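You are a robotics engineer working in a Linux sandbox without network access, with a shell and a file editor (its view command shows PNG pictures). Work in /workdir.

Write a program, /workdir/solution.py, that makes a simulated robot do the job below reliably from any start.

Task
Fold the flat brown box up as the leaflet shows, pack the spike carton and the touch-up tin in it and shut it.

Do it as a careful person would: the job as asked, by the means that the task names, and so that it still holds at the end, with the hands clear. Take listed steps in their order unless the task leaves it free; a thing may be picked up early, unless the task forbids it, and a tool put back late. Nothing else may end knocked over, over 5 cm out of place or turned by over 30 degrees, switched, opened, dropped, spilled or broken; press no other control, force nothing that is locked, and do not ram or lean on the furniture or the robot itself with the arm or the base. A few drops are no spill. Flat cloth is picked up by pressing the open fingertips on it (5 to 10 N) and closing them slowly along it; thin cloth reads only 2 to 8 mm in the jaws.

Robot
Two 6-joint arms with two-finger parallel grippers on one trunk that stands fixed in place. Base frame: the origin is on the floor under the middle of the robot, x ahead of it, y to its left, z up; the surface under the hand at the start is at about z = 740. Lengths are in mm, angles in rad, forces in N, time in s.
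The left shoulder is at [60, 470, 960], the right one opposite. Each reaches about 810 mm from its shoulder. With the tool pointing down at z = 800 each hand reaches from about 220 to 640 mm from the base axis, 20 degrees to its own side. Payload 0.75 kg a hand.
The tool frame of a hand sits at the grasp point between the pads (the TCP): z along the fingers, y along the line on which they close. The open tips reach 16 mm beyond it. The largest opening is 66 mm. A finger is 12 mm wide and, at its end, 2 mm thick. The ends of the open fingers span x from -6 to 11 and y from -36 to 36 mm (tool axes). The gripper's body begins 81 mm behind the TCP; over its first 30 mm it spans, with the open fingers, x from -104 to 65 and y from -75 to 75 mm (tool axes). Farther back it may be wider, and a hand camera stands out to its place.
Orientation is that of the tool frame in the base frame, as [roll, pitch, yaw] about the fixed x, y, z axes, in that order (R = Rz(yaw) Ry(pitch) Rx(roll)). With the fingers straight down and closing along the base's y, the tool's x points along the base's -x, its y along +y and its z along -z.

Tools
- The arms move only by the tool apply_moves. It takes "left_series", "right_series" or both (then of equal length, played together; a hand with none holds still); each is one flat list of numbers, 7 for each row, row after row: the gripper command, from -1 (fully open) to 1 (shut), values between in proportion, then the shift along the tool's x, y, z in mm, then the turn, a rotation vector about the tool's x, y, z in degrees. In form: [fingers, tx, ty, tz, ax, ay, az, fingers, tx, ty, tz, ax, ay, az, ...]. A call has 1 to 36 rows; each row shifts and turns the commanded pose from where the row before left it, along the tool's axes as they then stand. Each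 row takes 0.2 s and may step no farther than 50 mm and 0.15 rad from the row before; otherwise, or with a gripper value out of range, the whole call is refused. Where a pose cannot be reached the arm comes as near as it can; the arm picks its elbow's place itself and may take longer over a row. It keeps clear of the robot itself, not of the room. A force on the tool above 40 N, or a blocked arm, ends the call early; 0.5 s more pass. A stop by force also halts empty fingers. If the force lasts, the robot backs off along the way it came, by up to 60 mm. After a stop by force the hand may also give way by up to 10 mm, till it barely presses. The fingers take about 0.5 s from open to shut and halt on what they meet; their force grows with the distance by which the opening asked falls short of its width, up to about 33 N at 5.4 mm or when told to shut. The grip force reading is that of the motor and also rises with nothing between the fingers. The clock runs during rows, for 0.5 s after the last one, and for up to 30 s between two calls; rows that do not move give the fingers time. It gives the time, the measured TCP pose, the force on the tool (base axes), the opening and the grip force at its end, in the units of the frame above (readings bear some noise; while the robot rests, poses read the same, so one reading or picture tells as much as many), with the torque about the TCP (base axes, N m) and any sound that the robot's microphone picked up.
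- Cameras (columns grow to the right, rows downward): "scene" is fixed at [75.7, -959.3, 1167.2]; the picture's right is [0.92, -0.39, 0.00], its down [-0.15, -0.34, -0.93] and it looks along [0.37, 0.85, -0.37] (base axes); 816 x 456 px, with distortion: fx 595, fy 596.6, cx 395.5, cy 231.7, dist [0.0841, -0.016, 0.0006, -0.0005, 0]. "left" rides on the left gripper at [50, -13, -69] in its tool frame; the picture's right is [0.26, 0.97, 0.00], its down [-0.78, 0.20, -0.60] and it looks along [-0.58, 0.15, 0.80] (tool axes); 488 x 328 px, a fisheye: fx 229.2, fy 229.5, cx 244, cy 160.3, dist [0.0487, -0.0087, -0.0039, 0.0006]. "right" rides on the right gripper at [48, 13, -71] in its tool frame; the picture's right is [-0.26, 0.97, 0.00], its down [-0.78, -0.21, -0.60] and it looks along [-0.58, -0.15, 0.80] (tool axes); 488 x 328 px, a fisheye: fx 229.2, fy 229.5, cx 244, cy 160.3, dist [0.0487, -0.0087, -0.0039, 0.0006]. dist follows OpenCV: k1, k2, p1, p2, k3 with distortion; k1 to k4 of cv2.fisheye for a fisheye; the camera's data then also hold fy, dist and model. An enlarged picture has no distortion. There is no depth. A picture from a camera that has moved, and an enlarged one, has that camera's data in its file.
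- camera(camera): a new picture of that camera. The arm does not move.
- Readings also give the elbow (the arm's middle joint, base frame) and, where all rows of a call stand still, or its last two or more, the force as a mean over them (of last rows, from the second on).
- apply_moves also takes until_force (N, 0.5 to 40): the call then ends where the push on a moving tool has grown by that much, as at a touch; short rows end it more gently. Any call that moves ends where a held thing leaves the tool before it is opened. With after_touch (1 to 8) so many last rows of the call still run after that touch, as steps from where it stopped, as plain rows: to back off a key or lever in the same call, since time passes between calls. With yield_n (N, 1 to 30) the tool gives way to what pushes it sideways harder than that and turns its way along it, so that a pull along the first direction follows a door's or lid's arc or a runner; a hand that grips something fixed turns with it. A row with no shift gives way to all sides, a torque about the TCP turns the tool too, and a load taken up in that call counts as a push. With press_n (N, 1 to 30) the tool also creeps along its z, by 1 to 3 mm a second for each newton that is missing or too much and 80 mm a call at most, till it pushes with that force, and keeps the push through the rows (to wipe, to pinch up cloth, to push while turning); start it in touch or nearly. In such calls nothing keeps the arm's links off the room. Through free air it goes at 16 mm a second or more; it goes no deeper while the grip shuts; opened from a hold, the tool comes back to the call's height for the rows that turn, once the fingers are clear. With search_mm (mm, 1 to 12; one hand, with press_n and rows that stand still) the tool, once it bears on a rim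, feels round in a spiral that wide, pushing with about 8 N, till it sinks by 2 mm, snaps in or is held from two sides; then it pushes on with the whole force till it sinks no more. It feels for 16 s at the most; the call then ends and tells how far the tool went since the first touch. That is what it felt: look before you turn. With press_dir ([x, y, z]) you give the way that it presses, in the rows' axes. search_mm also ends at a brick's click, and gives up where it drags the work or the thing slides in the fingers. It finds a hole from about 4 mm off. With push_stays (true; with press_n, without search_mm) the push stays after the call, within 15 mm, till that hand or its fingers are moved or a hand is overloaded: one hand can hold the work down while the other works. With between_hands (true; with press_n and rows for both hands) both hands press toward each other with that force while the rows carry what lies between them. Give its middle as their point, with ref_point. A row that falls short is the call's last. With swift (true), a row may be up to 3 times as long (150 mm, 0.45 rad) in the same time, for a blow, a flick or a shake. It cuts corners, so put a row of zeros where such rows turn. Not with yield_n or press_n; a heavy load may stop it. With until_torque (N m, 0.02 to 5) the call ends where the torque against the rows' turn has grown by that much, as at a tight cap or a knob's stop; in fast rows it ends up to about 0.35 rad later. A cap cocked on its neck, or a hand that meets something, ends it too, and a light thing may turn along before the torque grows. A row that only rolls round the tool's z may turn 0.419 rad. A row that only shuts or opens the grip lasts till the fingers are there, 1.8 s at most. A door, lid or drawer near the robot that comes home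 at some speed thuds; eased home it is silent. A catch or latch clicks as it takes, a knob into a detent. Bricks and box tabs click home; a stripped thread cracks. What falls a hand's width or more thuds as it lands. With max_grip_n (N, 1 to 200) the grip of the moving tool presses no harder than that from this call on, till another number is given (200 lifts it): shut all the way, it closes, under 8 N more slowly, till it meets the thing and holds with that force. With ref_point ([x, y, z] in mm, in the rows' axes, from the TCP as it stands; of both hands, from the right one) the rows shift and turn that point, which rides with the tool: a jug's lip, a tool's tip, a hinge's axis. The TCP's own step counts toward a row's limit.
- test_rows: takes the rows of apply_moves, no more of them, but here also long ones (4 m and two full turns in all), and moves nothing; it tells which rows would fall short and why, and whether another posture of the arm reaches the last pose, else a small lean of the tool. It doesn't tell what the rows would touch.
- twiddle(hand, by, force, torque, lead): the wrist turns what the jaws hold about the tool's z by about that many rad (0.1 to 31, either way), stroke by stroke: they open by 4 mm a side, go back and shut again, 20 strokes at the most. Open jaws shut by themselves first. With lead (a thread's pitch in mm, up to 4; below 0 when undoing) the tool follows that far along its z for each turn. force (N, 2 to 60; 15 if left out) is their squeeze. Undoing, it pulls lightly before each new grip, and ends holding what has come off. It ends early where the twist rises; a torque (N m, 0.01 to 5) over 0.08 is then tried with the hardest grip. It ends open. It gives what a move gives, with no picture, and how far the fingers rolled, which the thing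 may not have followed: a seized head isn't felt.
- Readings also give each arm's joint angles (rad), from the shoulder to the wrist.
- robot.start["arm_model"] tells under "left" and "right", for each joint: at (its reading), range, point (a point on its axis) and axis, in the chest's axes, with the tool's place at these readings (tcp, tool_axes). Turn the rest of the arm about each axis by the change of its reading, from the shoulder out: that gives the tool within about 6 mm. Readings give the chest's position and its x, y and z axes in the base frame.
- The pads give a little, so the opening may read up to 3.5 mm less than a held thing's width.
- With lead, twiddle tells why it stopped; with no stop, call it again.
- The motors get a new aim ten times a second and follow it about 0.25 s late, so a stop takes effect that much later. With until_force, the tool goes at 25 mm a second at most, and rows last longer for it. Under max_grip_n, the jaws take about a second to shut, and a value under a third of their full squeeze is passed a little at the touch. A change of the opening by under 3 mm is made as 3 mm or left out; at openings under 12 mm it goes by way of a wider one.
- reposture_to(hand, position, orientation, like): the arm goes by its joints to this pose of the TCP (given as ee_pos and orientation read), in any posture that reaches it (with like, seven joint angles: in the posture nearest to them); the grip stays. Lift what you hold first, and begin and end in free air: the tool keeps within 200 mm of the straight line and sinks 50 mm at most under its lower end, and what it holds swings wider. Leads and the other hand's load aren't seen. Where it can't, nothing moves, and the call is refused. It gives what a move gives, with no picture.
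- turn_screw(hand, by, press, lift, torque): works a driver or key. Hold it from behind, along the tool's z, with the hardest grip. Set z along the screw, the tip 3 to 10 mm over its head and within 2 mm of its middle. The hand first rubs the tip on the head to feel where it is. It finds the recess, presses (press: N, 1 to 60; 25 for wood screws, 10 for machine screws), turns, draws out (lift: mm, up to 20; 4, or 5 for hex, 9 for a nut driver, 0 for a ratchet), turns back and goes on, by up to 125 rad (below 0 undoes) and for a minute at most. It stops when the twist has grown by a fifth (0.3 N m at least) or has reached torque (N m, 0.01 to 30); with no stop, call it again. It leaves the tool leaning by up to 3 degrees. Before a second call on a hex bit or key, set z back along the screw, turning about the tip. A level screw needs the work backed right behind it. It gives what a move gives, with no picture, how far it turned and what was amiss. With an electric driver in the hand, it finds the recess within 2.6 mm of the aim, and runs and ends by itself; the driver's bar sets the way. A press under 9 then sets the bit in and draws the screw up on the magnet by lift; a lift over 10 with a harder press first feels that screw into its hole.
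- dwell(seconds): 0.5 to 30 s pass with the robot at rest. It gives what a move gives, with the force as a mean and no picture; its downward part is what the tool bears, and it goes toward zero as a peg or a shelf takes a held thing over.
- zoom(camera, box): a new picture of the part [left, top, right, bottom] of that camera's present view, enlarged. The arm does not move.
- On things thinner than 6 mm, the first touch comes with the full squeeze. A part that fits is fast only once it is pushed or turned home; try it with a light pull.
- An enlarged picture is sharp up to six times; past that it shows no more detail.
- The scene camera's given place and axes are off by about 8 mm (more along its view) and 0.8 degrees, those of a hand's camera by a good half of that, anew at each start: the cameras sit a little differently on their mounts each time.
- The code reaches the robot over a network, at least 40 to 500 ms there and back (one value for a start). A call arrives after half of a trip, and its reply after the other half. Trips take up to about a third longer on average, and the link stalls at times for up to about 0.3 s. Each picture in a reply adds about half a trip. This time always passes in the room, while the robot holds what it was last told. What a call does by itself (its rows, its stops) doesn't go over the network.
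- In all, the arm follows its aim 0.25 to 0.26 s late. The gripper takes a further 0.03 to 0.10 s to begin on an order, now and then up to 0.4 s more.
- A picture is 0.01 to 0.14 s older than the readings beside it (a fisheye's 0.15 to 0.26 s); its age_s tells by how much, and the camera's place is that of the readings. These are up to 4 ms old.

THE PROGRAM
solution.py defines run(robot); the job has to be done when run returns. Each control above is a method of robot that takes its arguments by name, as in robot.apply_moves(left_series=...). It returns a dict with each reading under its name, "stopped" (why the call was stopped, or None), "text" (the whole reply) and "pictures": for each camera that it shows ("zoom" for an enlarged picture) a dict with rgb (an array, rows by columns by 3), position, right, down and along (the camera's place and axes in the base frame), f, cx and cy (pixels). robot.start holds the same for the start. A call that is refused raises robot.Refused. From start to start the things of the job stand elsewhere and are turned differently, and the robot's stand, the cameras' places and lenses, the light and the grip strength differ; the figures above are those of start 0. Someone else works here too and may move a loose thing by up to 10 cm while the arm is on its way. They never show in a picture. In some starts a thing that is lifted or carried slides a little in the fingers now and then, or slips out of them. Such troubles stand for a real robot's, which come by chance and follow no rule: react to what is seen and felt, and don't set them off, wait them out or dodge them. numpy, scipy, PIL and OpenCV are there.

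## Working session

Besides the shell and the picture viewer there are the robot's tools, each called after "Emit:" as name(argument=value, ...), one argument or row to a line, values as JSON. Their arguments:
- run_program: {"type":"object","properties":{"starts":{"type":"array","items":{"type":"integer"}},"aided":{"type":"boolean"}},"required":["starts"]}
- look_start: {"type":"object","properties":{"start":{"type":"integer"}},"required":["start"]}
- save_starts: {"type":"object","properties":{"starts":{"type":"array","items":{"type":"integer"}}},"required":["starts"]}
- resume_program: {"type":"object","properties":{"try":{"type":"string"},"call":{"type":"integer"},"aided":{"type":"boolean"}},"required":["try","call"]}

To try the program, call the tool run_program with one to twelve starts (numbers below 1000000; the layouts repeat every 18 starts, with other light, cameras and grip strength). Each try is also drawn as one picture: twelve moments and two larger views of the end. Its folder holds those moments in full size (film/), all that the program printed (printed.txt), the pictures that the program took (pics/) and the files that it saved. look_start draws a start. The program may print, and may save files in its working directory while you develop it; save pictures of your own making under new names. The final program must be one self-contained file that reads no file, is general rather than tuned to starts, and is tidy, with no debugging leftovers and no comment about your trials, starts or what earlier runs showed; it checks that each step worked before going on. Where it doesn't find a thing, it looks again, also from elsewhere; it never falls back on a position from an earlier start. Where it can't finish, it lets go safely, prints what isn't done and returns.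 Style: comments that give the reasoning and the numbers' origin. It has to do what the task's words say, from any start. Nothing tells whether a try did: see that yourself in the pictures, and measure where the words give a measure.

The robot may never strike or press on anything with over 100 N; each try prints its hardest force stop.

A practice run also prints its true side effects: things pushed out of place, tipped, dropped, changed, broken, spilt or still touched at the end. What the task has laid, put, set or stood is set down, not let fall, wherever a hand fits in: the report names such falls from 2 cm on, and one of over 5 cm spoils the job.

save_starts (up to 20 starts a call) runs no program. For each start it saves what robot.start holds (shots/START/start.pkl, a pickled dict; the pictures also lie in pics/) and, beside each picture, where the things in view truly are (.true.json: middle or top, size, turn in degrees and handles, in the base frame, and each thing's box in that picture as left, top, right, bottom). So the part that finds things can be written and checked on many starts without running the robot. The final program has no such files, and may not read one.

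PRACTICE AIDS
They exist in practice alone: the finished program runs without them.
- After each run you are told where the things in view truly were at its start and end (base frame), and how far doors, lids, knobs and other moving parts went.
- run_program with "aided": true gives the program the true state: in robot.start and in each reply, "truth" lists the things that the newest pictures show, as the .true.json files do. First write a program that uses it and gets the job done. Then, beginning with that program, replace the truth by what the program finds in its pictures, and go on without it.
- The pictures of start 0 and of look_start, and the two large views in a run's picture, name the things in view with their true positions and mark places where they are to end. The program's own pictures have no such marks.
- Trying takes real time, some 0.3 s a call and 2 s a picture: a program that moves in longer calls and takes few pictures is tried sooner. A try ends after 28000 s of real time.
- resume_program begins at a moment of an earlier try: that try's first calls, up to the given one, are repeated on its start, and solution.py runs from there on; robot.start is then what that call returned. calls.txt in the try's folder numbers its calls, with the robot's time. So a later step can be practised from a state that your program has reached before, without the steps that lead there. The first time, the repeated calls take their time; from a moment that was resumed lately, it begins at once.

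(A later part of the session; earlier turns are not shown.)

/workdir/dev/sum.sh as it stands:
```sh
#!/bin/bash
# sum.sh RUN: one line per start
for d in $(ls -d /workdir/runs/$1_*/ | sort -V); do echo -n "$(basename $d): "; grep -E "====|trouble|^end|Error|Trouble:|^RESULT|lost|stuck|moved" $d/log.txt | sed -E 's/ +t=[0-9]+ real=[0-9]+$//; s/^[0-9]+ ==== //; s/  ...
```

```bash
cd /workdir; dev/sum.sh 087 | head -80; wc -l src/*.py
```

```text
087_start54: near;far;be+;be-;fe+;fe-;front bent;front wall;tabs;back wall;wing+;wing-;flap;lid up;tabs again;carton;tin;lid shut;RESULT The box is packed and shut.;end n=540;
087_start55: near;far;be-;be+;fe-;fe+;front bent;front wall;tabs;back wall;wing-;wing+;flap;lid up;tabs again;carton;carton;tin;lid shut;RESULT The box is packed and shut.;end n=566;
087_start58: near;20 trouble the tin is not where it was;near;far;be-;be+;fe-;fe+;front bent;front wall;tabs;back wall;wing-;wing+;flap;lid up;tabs again;carton;tin;lid shut;RESULT The box is packed and shut.;end n=549;
087_start59: near;far;be+;be-;fe+;fe-;front bent;front wall;tabs;back wall;wing+;wing-;flap;lid up;tabs again;carton;tin;lid shut;RESULT The box is packed and shut.;end n=517;
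087_start60: near;far;be-;be+;fe-;fe+;front bent;front wall;tabs;back wall;wing-;wing+;flap;lid up;tabs again;carton;tin;lid shut;477 trouble the box is not where it was;lid shut;RESULT The box is packed and shut.;end n=529;
087_start62: near;far;be-;be+;fe-;fe+;front bent;front wall;tabs;back wall;wing-;wing+;flap;lid up;tabs again;carton;489 trouble the carton is not where it was;carton;tin;lid shut;RESULT The box is packed and shut.;end n=579;
087_start64: near;far;be-;be+;fe-;fe+;front bent;front wall;tabs;back wall;wing-;wing+;flap;lid up;tabs again;carton;464 trouble the carton is not where it was;carton;tin;lid shut;RESULT The box is packed and shut.;end n=561;
087_start65: near;far;be-;be+;fe-;fe+;front bent;front wall;tabs;back wall;wing-;wing+;flap;lid up;tabs again;carton;473 trouble the carton is not where it was;carton;498 trouble the carton is not where it was;carton;522 trouble the carton is not where it was;carton;544 trouble the carton is not where it was;carton;566 trouble the carton is not where it was;carton;589 trouble the carton is not where it was;carton;612 trouble the carton is not where it was;carton;634 trouble the carton is not where it was;RESULT Stopped: the carton is not where it was. Not done: spike carton, tin, lid shut;end n=658;
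087_start67: near;19 trouble the carton has moved;near;far;be+;be-;fe+;fe-;front bent;front wall;tabs;back wall;wing+;454 moved carton (598,151,2);wing-;flap;lid up;tabs again;carton;tin;lid shut;RESULT The box is packed and shut.;end n=632;
087_start68: near;far;be+;be-;fe+;fe-;front bent;front wall;tabs;back wall;wing+;wing-;flap;lid up;tabs again;carton;tin;lid shut;RESULT The box is packed and shut.;end n=517;
087_start70: near;far;be-;be+;fe-;fe+;front bent;front wall;tabs;back wall;wing-;wing+;flap;lid up;tabs again;carton;tin;lid shut;RESULT The box is packed and shut.;end n=541;
087_start71: near;102 trouble (left hand):  40 N ;near;far;be+;be-;fe+;fe-;front bent;front wall;tabs;back wall;wing+;wing-;flap;lid up;tabs again;carton;tin;lid shut;RESULT The box is packed and shut.;end n=608;
   115 src/a_maths.py
    85 src/b_arm.py
   138 src/c_motion.py
   100 src/d_blank.py
   113 src/e_vision.py
   267 src/f_plan.py
   130 src/g_sight.py
   108 src/g_sight2.py
    98 src/h_items.py
   153 src/i_plan2.py
   300 src/j_worker.py
   317 src/k_job.py
    73 src/l_run.py
  1997 total
```

```bash
cd /workdir; tail -70 runs/087_start65/log.txt | cut -c1-260; ls runs/087_start65
```

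```text
473 trouble the spike carton is not where it was | 
488 items None (657,256,0) | 
488 look survey 1.00/1502 err(1,4,0) d(1,-1,0) [] be+-4 | 
492 look all 1.00/526 err(0,5,0) d(-1,1,0) [] | 

492 ==== spike carton  t=999 real=1049
492 plan m=11 left | 
492 carry spike carton 10.9 L(-1,163,205)(1,-3,8) w66 f(-5,5,-1) (378,-9,89) | 
498 item spike carton None | 
498 trouble the spike carton is not where it was | 
513 items None (657,256,0) | 
513 look survey 1.00/1139 err(1,4,0) d(1,-1,0) [] | 
517 look all 1.00/537 err(0,5,0) d(-1,1,0) [] | 

517 ==== spike carton  t=1044 real=1095
517 plan m=11 left | 
517 carry spike carton 10.9 L(-3,164,219)(-1,-2,21) w66 f(-6,5,-1) (378,-9,89) | 
522 item spike carton None | 
522 trouble the spike carton is not where it was | 
537 items None (658,256,0) | 
537 look survey 1.00/1561 err(1,5,0) d(0,0,0) [] | 
541 look all 1.00/531 err(0,5,0) d(0,0,0) [] | 

541 ==== spike carton  t=1087 real=1135
541 plan m=11 left | 
541 carry spike carton 10.9 L(-6,169,199)(-5,2,1) w66 f(-5,6,-2) (378,-9,89) | 
544 item spike carton None | 
544 trouble the spike carton is not where it was | 
559 items None (657,256,0) | 
559 look survey 1.00/1506 err(1,4,0) d(1,-1,0) [] | 
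563 look all 1.00/530 err(0,5,0) d(-1,1,0) [] | 

563 ==== spike carton  t=1129 real=1175
563 plan m=11 left | 
563 carry spike carton 10.9 L(-4,167,199)(-3,1,2) w66 f(-5,4,-1) (378,-9,89) | 
566 item spike carton None | 
566 trouble the spike carton is not where it was | 
581 items None (656,256,0) | 
581 look survey 1.00/1122 err(1,4,0) d(1,-1,0) [] | 
585 look all 1.00/533 err(0,5,0) d(-1,1,0) [] | 

585 ==== spike carton  t=1171 real=1208
585 plan m=11 left | 
585 carry spike carton 10.8 L(-2,168,199)(-1,2,1) w66 f(-5,5,-2) (378,-9,89) | 
589 item spike carton None | 
589 trouble the spike carton is not where it was | 
604 items None (658,256,0) | 
604 look survey 1.00/1603 err(1,4,0) d(1,-1,0) [] | 
608 look all 1.00/529 err(0,5,0) d(-1,1,0) [] | 

608 ==== spike carton  t=1213 real=1244
608 plan m=11 left | 
608 carry spike carton 10.8 L(-6,169,202)(-4,3,5) w66 f(-5,5,-1) (378,-9,89) | 
612 item spike carton None | 
612 trouble the spike carton is not where it was | 
627 items None (657,256,0) | 
627 look survey 1.00/1502 err(1,4,0) d(1,-1,0) [] | 
631 look all 1.00/526 err(0,5,0) d(-1,1,0) [] | 

631 ==== spike carton  t=1256 real=1277
631 plan m=11 left | 
631 carry spike carton 11.0 L(-2,168,200)(0,2,3) w66 f(-6,5,-2) (378,-9,89) | 
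634 item spike carton None | 
634 trouble the spike carton is not where it was | 
649 items None (656,255,0) | 
649 look survey 1.00/1120 err(1,4,0) d(1,-1,0) [] | 
653 look all 1.00/537 err(0,5,0) d(-1,1,0) [] | 
RESULT Stopped: the spike carton is not where it was. Not done: spike carton, touch-up tin, lid shut
DONE 
end n=658 t=1309 real=1315
calls.txt
film
film.png
log.txt
pics
printed.txt
rec.pkl
shots.pkl
solution.py
states.pkl
```

```bash
cd /workdir; cat src/j_worker.py
```

```text
# ---------------------------------------------------------------- looking and getting about

NO_FORCE = np.zeros(3)


class Worker:
    """What all steps share: the state of the box, looking, moving between places, holding the card down."""

    def __init__(self, robot):
        self.arms = Arms(robot)
        self.sight = Sight(robot, self.arms)
        self.go, self.aim, self.tip = self.arms.go, self.arms.aim, self.arms.tip
        self.angles, self.expected = dict.fromkeys(PANELS, 0.0), {}     # as last seen; as the step under way should leave them
        self.items, self.fixtures, self.bench = {}, np.zeros((0, 3)), None
        self.tried, self.pressed, self.laid = 0, False, None

    @property
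    def B(self):
        return self.arms.frame

    def note(self, *words):
        pass

    def things(self, but=None):
        """Points of all that stands on the bench beside the box."""
        return np.vstack([self.fixtures] + [xf(T, ITEM_POINTS[name]) for name, T in self.items.items() if name != but])

    def guesses(self):
        """How the box may stand: as the step under way should leave it, or as it was.

        Once the back wall's crease is bent, it may also have rocked from its floor onto its lid, or back."""
        guesses = [{**self.angles, **self.expected}] * bool(self.expected) + [dict(self.angles)]
        return guesses + [{**a, 'floor': a['back'], 'back': a['floor']} for a in guesses if 10 < a['floor'] + a['back'] < 60]

    def obstacles(self, but=None):
        return np.vstack([xf(self.B, card(angles)) for angles in (self.angles, self.guesses()[0])] + [self.things(but)])

    # ---- looking

    def survey(self, shift):
        """Both hands look from high above the bench, and so does the scene camera."""
        views, points = [], self.obstacles() + 25 * UP
        for tip, toward, tilt, closing in SURVEY:
            goals = {}
            for h, flip in zip(HANDS, np.array([[1, 1, 1], [1, -1, 1]])):
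                T = tip_pose((tip + shift) * flip + TABLE * UP, lean(toward * flip[:2], tilt), closing * flip[[1, 0, 2]])
                goals[h] = self.over(h, inv(self.B) @ T, points, 250), OPEN
            self.go(goals, swing=True, step=40, hold=1)
            views += [self.sight.view(h) for h in HANDS]
        return views + [self.sight.view('scene')]

    def best_fit(self, views, starts):
        """The best fit of the box near any of these (angles, place)."""
        fits = []
        for angles, place in starts:
            grid = [value + np.arange(-3, 4) * step for value, step in zip(place, (10, 10, 3))]
            self.sight.expect(search_box(self.sight.placed(views, self.sight.x), angles, *grid), 20, 5)
            fits.append(self.sight.fit(views, angles, FAR))
        return max(fits, key=lambda fit: fit.share)

    def find_items(self, views):
        """Searches the whole bench. An item that does not show keeps its last place, but only as one to keep clear of."""
        found = {name: locate_item(views, name) for name in (CARTON, TIN)}
        self.note('items', *found.values())
        self.items.update({name: T for name, T in found.items() if T is not None})

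    def glance(self, hand):
        """One picture brings the box's place and that hand's errors up to date."""
        views = [self.sight.view(hand)]
        self.sight.loosen(1, 0.3)
        fit = self.sight.fit(views, self.angles)
        self.note('look', hand, fit)
        if fit.count > 20 and fit.share < 0.72 - 0.04 * self.tried or apart(self.B, on_table(*fit.x[BOX]), 14, 4) > 1:
            raise Trouble('the box is not where it was')
        self.sight.accept(fit, views)

    def measure(self, views, reaches):
        """Finds the box's place and the angles in doubt; all angles, if those don't explain the pictures.

        A right model has 0.85 of its outline found or more, one that is 20 mm off about half."""
        guesses = self.guesses()
        fit = max((self.sight.fit(views, angles, reaches) for angles in guesses), key=lambda fit: fit.share)

        def reading(names):
            likeness = Likeness(self.sight.placed(views, fit.x), on_table(*fit.x[BOX]), self.bench)
            return self.sight.fit(views, likeness.best_angles(guesses, names), start=fit.x)

        unsure = {name for guess in guesses for name in PANELS if name in self.expected or guess[name] != self.angles[name]}
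        if unsure:
            fit = reading(unsure)
        if fit.share < 0.8:
            self.note('look', 'first', fit)
            fit = max(fit, reading(PANELS), key=lambda each: each.share - 0.15 * (each is not fit))
        self.note('look', 'all', fit)
        if fit.share < 0.7 or fit.count < 100:
            raise Trouble('the box is not where it was')
        self.sight.accept(fit, views)
        self.angles.update({name: float(angle) if abs(angle) > 2.5 else 0.0 for name, angle in fit.angles.items()})
        self.expected = {}

    def inspect(self, mm=4.0, deg=1.5):
        """Looks at what came of a step, from both ends of the box, which shows between the open fingers.

        mm, deg: how far the box may be from where it is thought to be."""
        where = placed(self.guesses()[0])
        middle = np.mean([xf(where[name], SPREAD[name]).mean(0) for name in self.expected or ['floor']], 0)
        x, y = np.clip(xf(self.B, [0, middle[1], 0])[:2], (350, -110), (420, 110))
        points, goals = self.obstacles(), {}
        for hand, side in zip(HANDS, (1, -1)):
            T = inv(self.B) @ tip_pose([x, y + 165 * side, TABLE + 160], -UP, [side, 0, 0])
            goals[hand] = self.over(hand, T, points, 130), OPEN
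        self.travel(goals, 25)
        views = [self.sight.view(name) for name in (*HANDS, 'scene')]
        self.sight.loosen(mm, deg)
        self.measure(views, FAR if mm > 8 else NEAR)
        # From here an item's place is good to about 15 mm only, which tells if someone has moved it.
        for name, T in self.items.items():
            found = locate_item(views, name, T[:3, 3], 112)
            if found is not None and np.linalg.norm((found - T)[:2, 3]) > 22:
                self.note('moved', name, found)
                self.items[name] = found

    # ---- moving

    def aside(self, hand):
        """A place out of the other hand's way."""
        side = 1 if hand == 'left' else -1
        return inv(self.B) @ tip_pose([370, 330 * side, TABLE + 190], lean([1, 0], 5), [140 * side, 310, 0])

    def over(self, hand, T, points, within):
        """The pose T, lifted clear of what stands within that distance, and drawn in if that is out of reach."""
        tip = tip_of(self.B @ T)
        top = points[np.linalg.norm(points[:, :2] - tip[:2], axis=1) < within, 2].max(initial=TABLE + 25)
        inward = self.B[:3, :3].T @ unit((SHOULDER[hand] - tip) * [1, 1, 0])
        tries = [moved(rise(T, max(0, top + 40 - tip[2])), k * inward) for k in range(0, 61, 10)]
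        return max(tries, key=lambda P: min(ease(hand, self.B @ P), 4))

    def clearance(self, way, openings, points):
        """The least margin along a list of poses for both hands, which are passed by the joints."""
        worst = 99.0
        for a, b in zip(way, way[1:]):
            balls = {}
            for h in HANDS:
                ends = joints(h, self.B @ a[h]), joints(h, self.B @ b[h])
                balls[h] = body(h, np.array([tool_at(h, q) for q in np.linspace(*ends, 9)[1:]]), openings[h])
                if a[h] is not b[h]:
                    worst = min(worst, room(balls[h]).min(), gap(balls[h], points).min(), balls[h][:, 0, 2].min() - TABLE - 30)
            worst = min(worst, *(gap(left, right) - 5 for left, right in zip(*balls.values())))
        return worst

    def travel(self, goals, higher=0):
        """Lifts the hands and swings them over their goals, which are (pose, opening)."""
        points, here = self.obstacles() + higher * UP, {h: self.aim(h) for h in HANDS}
        openings = {h: goals[h][1] if h in goals else self.arms.opening[h] for h in HANDS}
        mix = lambda left, right: {'left': left['left'], 'right': right['right']}
        best = -999.0, None
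        for within in 90, 250:
            a, b, c = ({h: self.over(h, where(h), points, within) if h in goals else here[h] for h in HANDS}
                       for where in (here.get, lambda h: goals[h][0], self.aside))
            for way in [a, b], [a, mix(b, a), b], [a, mix(a, b), b], [a, mix(c, a), mix(c, b), b], [a, mix(a, c), mix(b, c), b], [a, c, b]:
                if best[0] < 8:
                    best = max(best, (self.clearance(way, openings, points), way), key=lambda entry: entry[0])
        self.note('travel', best[0])
        first, *rest = best[1]
        if any(apart(first[h], here[h], 1, 1) > 1 for h in goals):
            self.go({h: first[h] for h in goals}, push=dict.fromkeys(goals, NO_FORCE), step=20)
        self.go({h: [(poses[h], openings[h]) for poses in rest] for h in goals}, swing=True, step=40, hold=1)

    def reach(self, goals, *eyes):
        """Travels, looks with these hands' cameras to aim anew, and lowers the hands onto their goals."""
        self.travel({h: (T, OPEN if h in eyes else opening) for h, (T, opening) in goals.items()})
        for hand in eyes:
            self.glance(hand)
        self.go({h: [opening] * 2 * (opening != self.arms.opening[h]) + [T] for h, (T, opening) in goals.items()}, step=20, free=True)

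    def settle(self, hand, T):
        """Goes to T and corrects till the fingertips are within 2 mm of it."""
        for _ in range(4):
            self.go({hand: T}, step=12, hold=1, free=True)
            if np.linalg.norm((self.tip(hand) - tip_of(T)) * [1, 1, 0.4]) < 2:
                break

    def hold(self, hand, force):
        """Comes down gently, then presses the card onto the bench."""
        self.go({hand: self.aim(hand)}, press=3, hold=6)
        self.go({hand: [self.aim(hand)] * 6}, press=force, hold=6)
        self.note('hold', hand)

    def release(self, hand):
        """Takes off the sideways push first and the weight slowly, or the fingertip would drag the card."""
        self.go({hand: [self.aim(hand)] * 2}, push={hand: self.arms.force(hand) * UP})
        self.go({hand: [rise(self.aim(hand), z) for z in (1, 2, 3, 4, 6, 8)]}, push={hand: NO_FORCE})
        self.go({hand: rise(self.aim(hand), 30)}, step=10, free=True)

    def trace(self, hand, keys, **options):
        """One call for each key pose, so that the card has time to give."""
        for key in keys:
            self.go({hand: key}, **options)
            self.note('.', hand)

    # ---- moving the box and the items

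    def slide(self, to):
        """Presses on the flat card with 8 N a hand, at which the fingertips just hold, and takes it along."""
        m, plan = plan_slide(self.B, self.angles, self.things(), to, self.bench)
        if not plan:
            raise Trouble('the box is out of reach')
        (spots, to), B = plan, self.B
        self.note('slide', m, place_of(to), *[spot[:2] for spot, _ in spots.values()])
        at = lambda h, P: inv(B) @ pose(spots[h][1], xf(P, spots[h][0]) - TIP * spots[h][1][:, 2])
        self.reach({h: (rise(at(h, B), 12), SHUT) if h in spots else (self.aside(h), OPEN) for h in HANDS}, next(iter(spots)))
        self.go({h: self.aim(h) for h in spots}, press=3, hold=5)
        self.go({h: [self.aim(h)] * 3 for h in spots}, press=8, hold=4)
        off = {h: np.r_[(self.tip(h) - tip_of(at(h, B)))[:2], (self.aim(h) - at(h, B))[2, 3]] for h in spots}
        for shares in (0.17, 0.33), (0.5, 0.67), (0.83, 1):
            self.go({h: [moved(at(h, gliding(B, to, share)), off[h]) for share in shares] for h in spots},
                    push={h: 3 * unit(tip_of(at(h, to)) - tip_of(at(h, B)) + 1e-6) for h in spots}, step=8, press=8)
            self.note('slid', *spots)
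        lag = {h: (tip_of(self.aim(h)) - self.tip(h)) * [1, 1, 0] for h in spots}
        if max(map(np.linalg.norm, lag.values())) > 4:
            self.go({h: moved(self.aim(h), lag[h]) for h in spots}, step=4, hold=2, press=8)
        here = {h: moved(self.aim(h), self.tip(h) - tip_of(self.aim(h))) for h in spots}
        self.go({h: [rise(here[h], z) for z in (2, 4, 8)] for h in spots}, push=dict.fromkeys(spots, NO_FORCE), step=14)
        self.go({h: rise(here[h], 40) for h in spots}, step=14, free=True)
        self.sight.suppose(self.B @ inv(B) @ to)
        self.inspect(15, 5)

    def see_item(self, name, hand, within):
        """Looks for an item near its last place with a hand's camera."""
        found = locate_item([self.sight.view(hand)], name, self.items[name][:3, 3], within)
        self.note('item', name, found)
        if found is None:
            raise Trouble(f'the {name} is not where it was')
        moved_by, self.items[name] = np.linalg.norm((found - self.items[name])[:2, 3]), found
        return moved_by

    def carry(self, name, targets):
        """Takes an item to one of the targets (base frame) and sets it down."""
        width = ITEM_WIDTH[name]
        for _ in range(3):
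            m, plan = plan_carry(name, self.items[name], targets, self.obstacles(name))
            if not plan:
                raise Trouble(f'the {name} is out of reach')
            hand, grip, way = plan
            self.note('carry', name, m, hand, place_of(way[-1]))
            self.travel({hand: (inv(self.B) @ rise(way[0] @ grip, 75), OPEN), OTHER[hand]: (self.aside(OTHER[hand]), OPEN)})
            self.settle(hand, self.aim(hand))
            before = self.items[name]
            if self.see_item(name, hand, 120) < 15 and (name == TIN or apart(before, self.items[name], 99, 8) < 1):
                break
        change = lambda: self.items[name] @ inv(before) if name == CARTON else pose(np.eye(3), (self.items[name] - before)[:3, 3])
        over = lambda: rise(inv(self.B) @ change() @ way[0] @ grip, 36)
        # The jaws have only 6 mm to spare on either side, so the hand looks again from close by.
        self.settle(hand, over())
        if self.see_item(name, hand, 30) > 15:
            raise Trouble(f'the {name} has moved')
        self.settle(hand, over())
        tools = [inv(self.B) @ T @ grip for T in [change() @ way[0], change() @ way[1], *way[2:]]]
        self.go({hand: rise(tools[0], 4)}, step=6, hold=1)
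        # The fingertips feel for what the item lies on, and close just above that.
        self.go({hand: self.aim(hand)}, press=3, hold=6)
        self.note('felt', hand)
        if self.tip(hand)[2] > tip_of(tools[0])[2] + 9:
            raise Trouble(f'a finger has landed on the {name}')
        self.go({hand: rise(self.aim(hand), 1)}, push={hand: NO_FORCE})
        self.go({hand: SHUT}, hold=2, max_grip_n=20)
        self.note('grip', hand)
        if abs(self.arms.width(hand) - width + 1) > 4:
            raise Trouble(f'the {name} is not in the jaws')
        self.go({hand: tools[1:-1]}, step=20, carrying=True, free=True)
        self.items[name] = way[-1]
        self.go({hand: rise(tools[-1], 3)}, step=8, carrying=True)
        self.go({hand: self.aim(hand)}, press=3, hold=5, carrying=True)
        self.note('down', hand)
        self.go({hand: [min(width + 10, OPEN)] * 2}, push={hand: NO_FORCE}, max_grip_n=200)
        self.laid = name
        self.go({hand: rise(self.aim(hand), 80)}, step=12, hold=1)
        self.see_item(name, hand, 60)

    def make_room(self, first):
        """Parks the items where they are out of the way of the box at this station and at all later ones."""
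        slack = slack_chart(taken_up(self.B, first))
        for name in self.items:
            now = on_bench(slack, xf(self.items[name], ITEM_POINTS[name])).min()
            if now > 3 or self.angles['back'] > 10:
                continue
            # The fingers need room beside each item, and the chart is good to about 10 mm.
            others = [slack_chart(xf(T, ITEM_POINTS[other])) - 8 for other, T in self.items.items() if other != name]
            space = np.min([slack] + others, 0)
            space[self.bench < 12] = -999
            best = now - 8, None
            for score, place in parking_places(name, self.items[name], space)[:6]:
                targets = [place, place @ pose(rot(UP, 180), 0)] if name == CARTON else [place]
                if score > best[0] and on_bench(slack, xf(place, ITEM_POINTS[name])).min() > now + 8:
                    m = plan_carry(name, self.items[name], targets, self.obstacles(name))[0]
                    best = max(best, (score + 3 * min(m - 4, 0), targets), key=lambda entry: entry[0])
            if best[1]:
                self.note('park', name, best[0], float(now))
                self.carry(name, best[1])
```

```bash
cd /workdir; cat src/k_job.py src/l_run.py
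```

```text
# ---------------------------------------------------------------- the job, step by step

# Too little force on the holding finger lets the blank slip; too much, with the joints' friction, passes the
# robot's limit of 40 N. So each new try at a step takes another.
HOLDS = 21, 24, 18, 22, 20, 24, 19, 22


class Job(Worker):
    """A crease keeps about 0.6 of the angle to which it is bent and held for 3 s, so all are bent too far."""

    def begin(self):
        """Finds the flat blank, the items and the free bench. End for end the blank looks much alike, so both ways are fitted."""
        for shift in SHIFTS:
            views = self.survey(shift)
            if self.bench is None:
                for h in HANDS:
                    self.sight.mount([view for view in views if view.name == h])
                grid = np.arange(260, 620, 25), np.arange(-350, 251, 25), np.arange(0, 360, 12)
                place = search_box(views[:4] + views[-1:], self.angles, *grid)
                other_way = place_of(on_table(*place) @ MIDDLE @ on_table(0, 0, 180) @ inv(MIDDLE))
                fit = self.best_fit(views, [(self.angles, place), (self.angles, other_way)])
                self.note('look', 'survey', fit)
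                if fit.share < 0.65:
                    continue
                self.sight.accept(fit, views)
            self.find_items(views)
            if self.bench is None:
                self.bench, self.fixtures = bench_map(views, np.vstack([xf(self.B, card({}, above=-9)), self.things()]))
                self.sight.chart = self.bench
            if len(self.items) == 2:
                break
        if self.bench is None:
            raise Trouble('the flat box is not to be seen')

    def ready(self, plan, where, need):
        """The plan for a step; unless it has that margin where the box lies, the box is moved to its station."""
        if where != 'shut':
            self.make_room(where)
        for slides in range(6):
            m, how = plan(self.B, self.angles, self.things())
            to = station(where, self.B)
            if m >= need and apart(self.B, to, 200, 20) < 1 or apart(self.B, to, 8, 2.5) < 1 or slides == 5:
                break
            self.slide(to) if self.angles['back'] < 10 else self.lower(to)
        self.note('plan', m, how)
        if not how:
            raise Trouble('out of reach')
        return how

    def feel_bench(self, hand, at, out, tilt):
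        """Sets the outer fingertip on the bench and takes the height from that."""
        self.go({hand: self.aim(hand)}, press=4, hold=12)
        at.level += self.tip(hand)[2] - tip_of(at(out, 0, tilt)[0])[2]
        self.note('level', at.level)

    def fold(self, name, where, force, presses, peak=135):
        """Folds a side, a wing or the flap up.

        No fingertip gets under flat card. Pushed hard at the edge it holds by friction, though, and lifts
        the panel far enough for the crease to keep a bend. Then it goes behind and sweeps the panel over."""
        hand, at, holder = self.ready(partial(plan_fold, name=name, bench=self.bench), where, 12 if 'side' in name else 6)
        other, out, r = OTHER[hand], at.out, at.depth
        self.reach({hand: at(r + 12, 18), other: (rise(holder, 22), SHUT)}, hand)
        ears = {ear + name[-1]: -41 for ear in ('front ear', 'back ear') if name.startswith('side')}
        self.expected = {name: 0.65 * peak + 6 * bool(presses), **ears}
        self.hold(other, HOLDS[self.tried])
        if self.angles[name] < 10:
            self.feel_bench(hand, at, r, 12)
            self.go({hand: at(r - 1, 0)}, press=3, push={hand: -0.45 * force * out}, step=1.5, hold=2)
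            at.level += self.tip(hand)[2] - tip_of(at(r, 0)[0])[2]
            self.note('edge', hand)
            self.go({hand: at(r - 3, 0), other: self.aim(other)}, step=0.5, hold=1,
                    push={hand: -force * out, other: self.arms.force(other) + 0.5 * force * out})
            self.note('push', hand)
            lift = ((2, 4), (5, 5), (8, 6), (11, 7), (14, 8), (17, 9), (20, 9), (24, 9), (28, 9), (33, 9), (39, 8), (46, 6))
            self.go({hand: [at.arc(angle, r - inward, 2) for angle, inward in lift]}, step=2.6, hold=3,
                    push={hand: -force * (cs(35)[0] * out + cs(35)[1] * UP) + 5 * UP})
            self.note('lifted', hand)
            self.go({hand: at.arc(50, r + 2, 4)}, push={hand: -2 * out}, step=2)
            self.go({hand: at(r + 14, 30)}, push={hand: NO_FORCE}, step=10, free=True)
        self.go({hand: at(r + 10, 5)}, step=10)
        self.note('set', hand)
        r -= 14
        self.go({hand: [at.arc(angle, r) for angle in range(15, 76, 10)]}, push={hand: -4 * out}, step=10)
        # Past the upright the jaws close, so that the inner finger stays off the card.
        sweep = [at.arc(angle, r, 0, np.interp(angle, [75, 135], [12, 30]), np.interp(angle, [85, 125], [OPEN, 25]))
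                 for angle in range(85, peak + 1, 10)]
        self.go({hand: sweep}, push={hand: -5 * unit(UP + out)}, step=10, hold=0 if presses else 18)
        self.note('over', hand)
        for newtons, rows in presses:
            self.go({hand: [self.aim(hand)] * 3}, press=newtons, along=-UP - 0.5 * out, hold=rows)
            self.note('pressed', hand)
        self.go({hand: sweep[:0:-1]}, push={hand: NO_FORCE}, step=5)
        # Once let go, a box that lies on its lid may rock back onto its floor and lift the lid 150 mm.
        self.go({hand: [at(26, r + 4), at(36, r + 4), at(36, 75)]}, step=10, free=True)
        if not ears:
            self.go({hand: self.over(hand, at(36, 170)[0], self.things(), 90)}, step=20)
        self.release(other)
        self.inspect()

    def ear(self, name):
        """Pushing an ear would bend the side instead, so the jaws take it and turn it about its crease."""
        hand, grip, holder = self.ready(partial(plan_ear, name=name), 'ears', 6)
        other, start = OTHER[hand], float(np.clip(self.angles[name], -27, 90))
        self.reach({hand: (grip(start, 0), OPEN), other: (rise(holder, 22), SHUT)}, hand)
        self.expected = {name: 80, 'side' + name[-1]: 90}
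        self.hold(other, 15)
        start = max(start, -6)
        self.go({hand: [(grip(max(start - 12, self.angles[name]), 0), 30), (grip(start, 0), SHUT)]}, hold=2)
        self.note('grip', hand)
        self.go({hand: [grip(angle, 3 * (angle > 60)) for angle in np.arange(141, start, -7)[::-1]]}, turn=8, hold=22)
        self.note('over', hand)
        self.go({hand: [grip(angle, 6) for angle in range(134, 83, -7)] + [26]}, turn=8, hold=2)
        self.release(other)
        self.inspect()

    def prise(self):
        """Gives the front wall its first bend.

        With three creases in a row it would buckle under a push that is hard enough to lift it by friction.
        So one hand lifts the tray while the other puts a fingertip under the edge."""
        hand, at, grip = self.ready(plan_prise, 'ears', 6)
        other = OTHER[hand]
        self.reach({hand: at(116, 14, 36), other: (rise(grip, 30), 40)}, hand)
        self.expected = {'front': 23, 'top': 0, 'inner': 0}
        self.go({other: grip}, step=10, free=True)
        self.go({other: SHUT}, hold=2)
        self.note('grip', other)
        self.go({hand: at(114, 4, 36), other: about(np.array([0, 200.0, 0]), rot([1, 0, 0], -6)) @ grip}, step=5, free=True)
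        self.note('raised', hand, other)
        self.go({hand: at(88, 4, 36)}, step=8)
        self.note('under', hand)
        self.go({other: grip}, step=5)
        self.go({other: [self.aim(other)] * 3}, press=10, hold=4)
        self.note('down', hand, other)
        self.trace(hand, [at(*key, 36) for key in ((82, 16), (74, 32), (63, 47), (50, 60))], push={hand: 2 * (UP - at.out)}, step=4)
        self.go({hand: self.aim(hand)}, hold=10)
        self.note('held', hand, other)
        self.go({hand: [at(*key, 36) for key in ((74, 32), (90, 16), (122, 14))]}, push={hand: NO_FORCE}, step=10)
        self.go({other: [self.aim(other)] * 3 + [40]}, push={other: NO_FORCE}, hold=2)
        self.inspect()

    def front(self):
        """Raises the front wall and rolls the inner wall over the ears and down.

        Of two creases in a row, the one that breaks first takes all the bend. The wall top's has to be
        that one, or the inner wall comes down short of its slots."""
        hand, at, holder = self.ready(plan_front, 'ears', 6)
        other, out, self.arms.heard = OTHER[hand], at.out, ''
        keys = lambda *each: [at(*key) for key in each]
        self.reach({hand: at(124, 14, 30), other: (rise(holder, 22), SHUT)}, hand)
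        self.expected = {'front': 90, 'top': 80, 'inner': 100, 'front ear+': 90, 'front ear-': 90}
        self.hold(other, 20)
        if self.angles['top'] < 35:
            self.go({hand: at(122, 6, 30)}, free=True)
            self.trace(hand, keys((84, 7, 30), (68, 17, 30), (50, 30, 28), (33, 50, 24, 60), (20, 72, 22, 50), (4, 80, 20, 45)),
                       push={hand: -3 * out}, step=6)
            self.trace(hand, keys((-6, 80, 20, 45), (-14, 77, 20, 45), (-22, 72, 20, 45)), push={hand: -7 * out - 3 * UP}, step=4)
            self.trace(hand, keys((-28, 64, 20, 45), (-30, 57, 20, 45)), push={hand: -2 * out - 8 * UP}, step=4, hold=4)
            self.trace(hand, keys((-20, 56, 20, 45), (-10, 56, 20, 45)), push={hand: 2 * out - 8 * UP}, step=4, hold=6)
            self.go({hand: keys((0, 75, 20, 45), (25, 95, 20, 45), (25, 115, 20, 45), (85, 105, 40, 50))}, push={hand: NO_FORCE}, step=14)
        self.go({hand: keys((95, 60, 40, 50), (90, 37, 40, 50))}, step=14)
        self.note('back', hand)
        # One fingertip raises the front wall while the other rolls the inner wall down; then both pinch.
        self.trace(hand, [at(away, 36, 40, 50) for away in (30, 18, 9)], push={hand: -3 * out - UP}, step=6)
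        self.trace(hand, keys((7, 34, 30, 50), (6, 31, 20, 50)), push={hand: -2 * out - 4 * UP}, step=4, turn=4)
        self.trace(hand, keys((4, 26, 12, 42), (3, 18, 5, 36), (3, 10, 0, 32), (3, 9, 0, 25)), push={hand: -out - 4 * UP}, step=3, turn=4)
        self.go({hand: keys((3, 10, 0, 20), (2, 11, 0, 14), (2, 12, 0, SHUT))}, push={hand: NO_FORCE}, hold=5)
        self.note('pinch', hand)
        self.go({hand: SHUT}, hold=2, max_grip_n=14)
        self.note('eased', hand)
        # Sliding down the pinched wall, the inner finger drags the tabs into their slots.
        for newtons, rows in (10, 4), (18, 8):
            self.go({hand: [self.aim(hand)] * 3}, press=newtons, hold=rows)
            self.note('drag', hand)
        self.go({hand: [self.aim(hand)] * 3}, push={hand: NO_FORCE})
        self.go({hand: 40}, hold=3, max_grip_n=200)
        self.note('open', hand)
        self.release(other)
        self.inspect()

    def lock(self):
        """Presses the wall top level with the flank of the shut fingers, so that the tabs click home.

        If that brings no click, the inner wall is rolled down once more."""
        if self.tried == 2 and not self.clicked():
            self.front()
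        hand, at = self.ready(plan_lock, 'ears' if self.angles['back'] < 10 else 'shut', 6)
        self.reach({hand: (at(-60, 72), SHUT), OTHER[hand]: (self.aside(OTHER[hand]), OPEN)}, hand)
        for newtons, rows in (3, 14), (8, 6), (14, 6), (19, 10):
            self.go({hand: [self.aim(hand)] * 3}, press=newtons, hold=rows)
            self.note('press', hand)
            if self.tip(hand)[2] < WALL - 15:
                raise Trouble('the front wall gave way')
        self.release(hand)
        self.pressed = True
        self.angles.update(dict.fromkeys(('front', 'top', 'inner', 'front ear+', 'front ear-'), 90))
        self.inspect()

    def clicked(self):
        return self.arms.heard.count('click') >= 2

    def tip_tray(self):
        """Bends the back wall's crease: the wall is held down and the tray is tipped up against it.

        The box then rests on its lid, so that wings and flap can be folded on the bench."""
        hand, R, holder = self.ready(plan_tip, 'lid', 6 if self.tried else 99)
        other, first = OTHER[hand], self.angles['floor'] + self.angles['back']
        at = lambda out: pose(R, on_front(first, out) - TIP * R[:, 2])
        inward = lambda tray: np.array([0, cs(tray)[0], -cs(tray)[1]])
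        self.reach({hand: (at(20), SHUT), other: (rise(holder, 22), SHUT)}, hand, other)
        self.expected, self.pressed = {'floor': 36, 'back': 0, 'lid': 0, 'front': 90}, False
        self.hold(other, 18)
        self.go({hand: at(3)}, step=5, free=True)
        self.go({hand: [self.aim(hand)] * 3}, press=5, along=inward(first), hold=4)
        trays = [first] + [tray for tray in range(15, 91, 15) if tray > first + 5] + [90, 75, 60, 45]
        for start, end in zip(trays, trays[1:]):
            # The push leads the wall's normal by 12 degrees, which keeps the fingertip from sliding off.
            lead = (start + end) / 2 + 12
            self.go({hand: moved(self.aim(hand), on_front(end) - on_front(start))}, press=6 if end >= start else 3, step=5,
                    along=inward(lead), push={hand: 1.5 * (end > start) * inward(lead - 90)}, hold=15 * (start == end))
            self.note('tray', hand)
        self.go({hand: moved(self.aim(hand), -42 * inward(45))}, push={hand: NO_FORCE}, step=8)
        self.release(other)
        self.inspect()

    def lower(self, to=None):
        """Takes the tray by a side wall, lays it down, which raises the lid, and moves the box if need be."""
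        change = np.eye(4) if to is None else inv(self.B) @ to
        m, plan = plan_lower(self.B, self.angles, self.things(), change)
        if not plan:
            raise Trouble('the tray is out of reach')
        (hand, grip), tray = plan, self.angles['floor']
        at = lambda angle: placed({'floor': angle})['floor'] @ grip
        self.reach({hand: (at(tray) @ pose(np.eye(3), [0, 0, -35]), 50), OTHER[hand]: (self.aside(OTHER[hand]), OPEN)}, hand)
        self.expected = {'floor': 0, 'back': self.angles['back'] + 0.9 * tray, 'front': self.angles['front']}
        self.go({hand: at(tray)}, step=10, free=True)
        self.go({hand: SHUT}, hold=3)
        self.note('grip', hand)
        self.trace(hand, [at(share * tray) for share in (0.67, 0.33, 0) if tray > 3], step=8, turn=4, free=True)
        if to is not None:
            self.go({hand: change @ at(0)}, step=8, turn=3, free=True)
            self.sight.suppose(self.B @ change)
        self.go({hand: 40}, hold=3)
        self.inspect(10, 4)

    def pack(self, name):
        """The carton goes lengthwise to one side, the tin beside it, both well behind where the flap tucks in."""
        if name not in self.items:
            raise Trouble(f'the {name} is not to be seen')
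        self.ready(partial(plan_pack, name=name, start=self.items[name], carton=self.items[CARTON]), 'shut', 3)
        self.carry(name, berths(self.B, name, self.items[CARTON]))

    def packed(self, name):
        """An item that has slipped and fallen into the box, or lies near a wall, is laid anew if it can be taken."""
        strict = self.tried < 3
        if name not in self.items or strict and self.laid != name:
            return False
        x, y, _ = xf(inv(self.B) @ self.items[name], ITEM_POINTS[name]).T
        return max(abs(x).max() - 71, abs(y - 10).max() - 60) < (0 if strict else 18)

    def shut(self):
        """One hand brings the lid over from behind; the other keeps the box from sliding, then tucks the flap in."""
        rear, fork_at, bar = self.ready(plan_shut, 'shut', 8)
        hand = OTHER[rear]
        self.reach({rear: (fork_at(on_lid(self.angles['back'], 0, 135) + [0, 30, -20]), OPEN), hand: (bar(-107, 42, 45), SHUT)}, hand)
        self.expected = {'back': 88, 'lid': 95, 'flap': 85}
        self.go({hand: bar(-87, 42, 45)}, step=5, free=True)
        self.note('ready', hand, rear)
        closing = (45, 7, 135), (60, 8, 130), (74, 9, 120), (86, 11, 85), (90, 16, 65), (90, 28, 62), (90, 42, 60)
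        self.go({rear: [fork_at(on_lid(*key)) for key in closing]}, step=6, hold=3, free=True)
        self.note('close', rear)
        self.go({rear: [fork_at(on_lid(90, lid, 58)) for lid in (52, 63)]}, step=3, hold=6, free=True)
        self.note('close', rear)
        top, forward = self.aim(rear), np.array([0.0, -1, 0])
        tuck = lambda lid, flap: bar(*on_flap(lid, flap)[1:], 45)
        self.go({hand: [bar(-110, 50, 45), bar(-112, 122, 45), tuck(62, min(self.angles['flap'], 65) - 25)]}, step=10, free=True)
        self.note('up', hand, rear)
        # The fingertip stays on one spot of the flap while the lid comes down; a sliding one would jam it.
        for lid, flap, force in (62, 75, 1), (62, 92, 3), (64, 108, 5), (69, 110, 5), (74, 110, 5), (78, 108, 5):
            lower = rise(top, 51 * (np.tan(np.radians(90 - lid)) - np.tan(np.radians(28))))
            self.go({hand: tuck(lid, flap), rear: lower}, push={hand: -force * forward, rear: force * forward}, step=3, hold=1, free=True)
            self.note('tuck', hand, rear)
        self.go({hand: bar(-86, 66, 45), rear: self.aim(rear)}, push={hand: NO_FORCE, rear: NO_FORCE}, step=4)
        self.note('let go', hand, rear)
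        self.go({hand: [bar(-102, 80, 45), bar(-102, 115, 35), bar(-47, 110, 20)]}, step=12, free=True)
        self.go({hand: bar(-47, 80, 20)}, step=6)
        for newtons in 3, 6:
            self.go({hand: [self.aim(hand)] * 3}, press=newtons, hold=14)
            self.note('press', hand)
        self.go({rear: moved(self.aim(rear), [0, 40, 50])}, push={rear: NO_FORCE}, step=8)
        self.release(hand)
        self.inspect(10, 4)

    def steps(self):
        """(what, whether it is done, how), in the leaflet's order."""
        a = self.angles
        (near, far), home = sides(self.B), station('shut', self.B)
        # Near its shoulder the arm is stiffer, and needs less force asked of it.
        for tag, where, force in (near, 'near side', 13), (far, 'far side', 15):
            yield where, lambda: a['side' + tag] > 90.5 - 1.5 * self.tried, partial(self.fold, 'side' + tag, where, force, ((12, 4), (18, 32)))
        for name in 'back ear' + near, 'back ear' + far, 'front ear' + near, 'front ear' + far:
            yield name, lambda: a[name] > 68, partial(self.ear, name)
        yield 'front bent', lambda: a['front'] > 10, self.prise
        yield 'front wall', lambda: a['front'] > 75 and a['top'] + a['inner'] > 160, self.front
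        yield 'tabs', lambda: self.pressed and (self.clicked() or self.tried > 3), self.lock
        yield 'back wall', lambda: a['floor'] + a['back'] > 30 - 2 * self.tried, self.tip_tray
        for name in 'wing' + near, 'wing' + far:
            yield name, lambda: a[name] > 86, partial(self.fold, name, 'lid', 14, ((6, 4), (9, 16)))
        yield 'flap', lambda: a['flap'] > 50 - 10 * self.tried, partial(self.fold, 'flap', 'flap', 14, (), 105)
        yield 'lid up', lambda: a['floor'] < 8 and apart(self.B, home, 40, 10) < 1, partial(self.lower, home)
        yield 'front wall again', lambda: a['front'] > 75, self.front
        yield 'tabs again', lambda: self.pressed, self.lock
        for name in CARTON, TIN:
            yield name, lambda: self.packed(name), partial(self.pack, name)
        yield 'lid shut', lambda: a['back'] + a['lid'] > 175 and a['flap'] > 45, self.shut

    # ---- the whole job

    def let_go(self):
        """Sets down what is carried, opens the jaws on any card and lifts the hands."""
        for h in HANDS:
            try:
                if self.arms.opening[h] == SHUT and self.arms.width(h) > 1:
                    for newtons in (6, 4) * (self.arms.width(h) > 40):
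                        self.go({h: self.aim(h)}, press=newtons, hold=30)
                    self.go({h: min(self.arms.width(h) + 24, OPEN)}, push={h: NO_FORCE}, hold=2, max_grip_n=200)
                self.go({h: rise(self.aim(h), 25)}, push={h: NO_FORCE}, step=6, max_grip_n=200)
                self.go({h: self.over(h, self.aim(h), self.obstacles(), 120)}, step=12)
            except Trouble as trouble:
                self.note('stuck', trouble)

    def stand_clear(self):
        self.let_go()
        self.travel({h: (self.aside(h), OPEN) for h in HANDS})

    def recover(self):
        """Finds the box and the items anew, up to 150 mm from where the box was, and reads how it stands."""
        last = place_of(self.B)
        grid = [value + np.arange(-6, 7) * step for value, step in zip(last, (25, 25, 10))]
        for k in range(len(SHIFTS)):
            try:
                self.stand_clear()
                views = self.survey(SHIFTS[(self.tried + k) % len(SHIFTS)])
                self.find_items(views)
                starts = [(angles, place) for angles in self.guesses() for place in (last, search_box(views, angles, *grid))]
                fit = self.best_fit(views, starts)
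                self.note('look', 'survey', fit)
                if fit.share > 0.5:
                    self.sight.suppose(on_table(*fit.x[BOX]))
                    return self.inspect(10, 4)
            except MISHAPS as trouble:
                self.note('lost', trouble)
        raise Trouble('the box is not to be seen')

    def achieve(self, done, how):
        """Tries a step till it is seen to be done."""
        why = 'it did not come out right'
        for self.tried in range(len(HOLDS)):
            if done():
                return
            self.note('step', how)
            try:
                how()
            except MISHAPS as trouble:
                self.note('trouble', trouble)
                why = trouble
                self.recover()
        if not done():
            raise Trouble(why)

    def work(self):
        """Does the job, and says what is left if it can't."""
        what, steps = 'finding the box', self.steps()
        try:
            self.begin()
            for what, done, how in steps:
                self.achieve(done, how)
            print('The box is packed and shut' + ('.' if self.clicked() else ', but its tabs were not heard to click.'))
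        except MISHAPS as trouble:
            print(f'Stopped: {trouble}. Not done:', ', '.join([what] + [step[0] for step in steps]))
        try:
            self.stand_clear()
        except Trouble as trouble:
            print(f'The hands could not be drawn back: {trouble}')


def run(robot):
    Job(robot).work()
```

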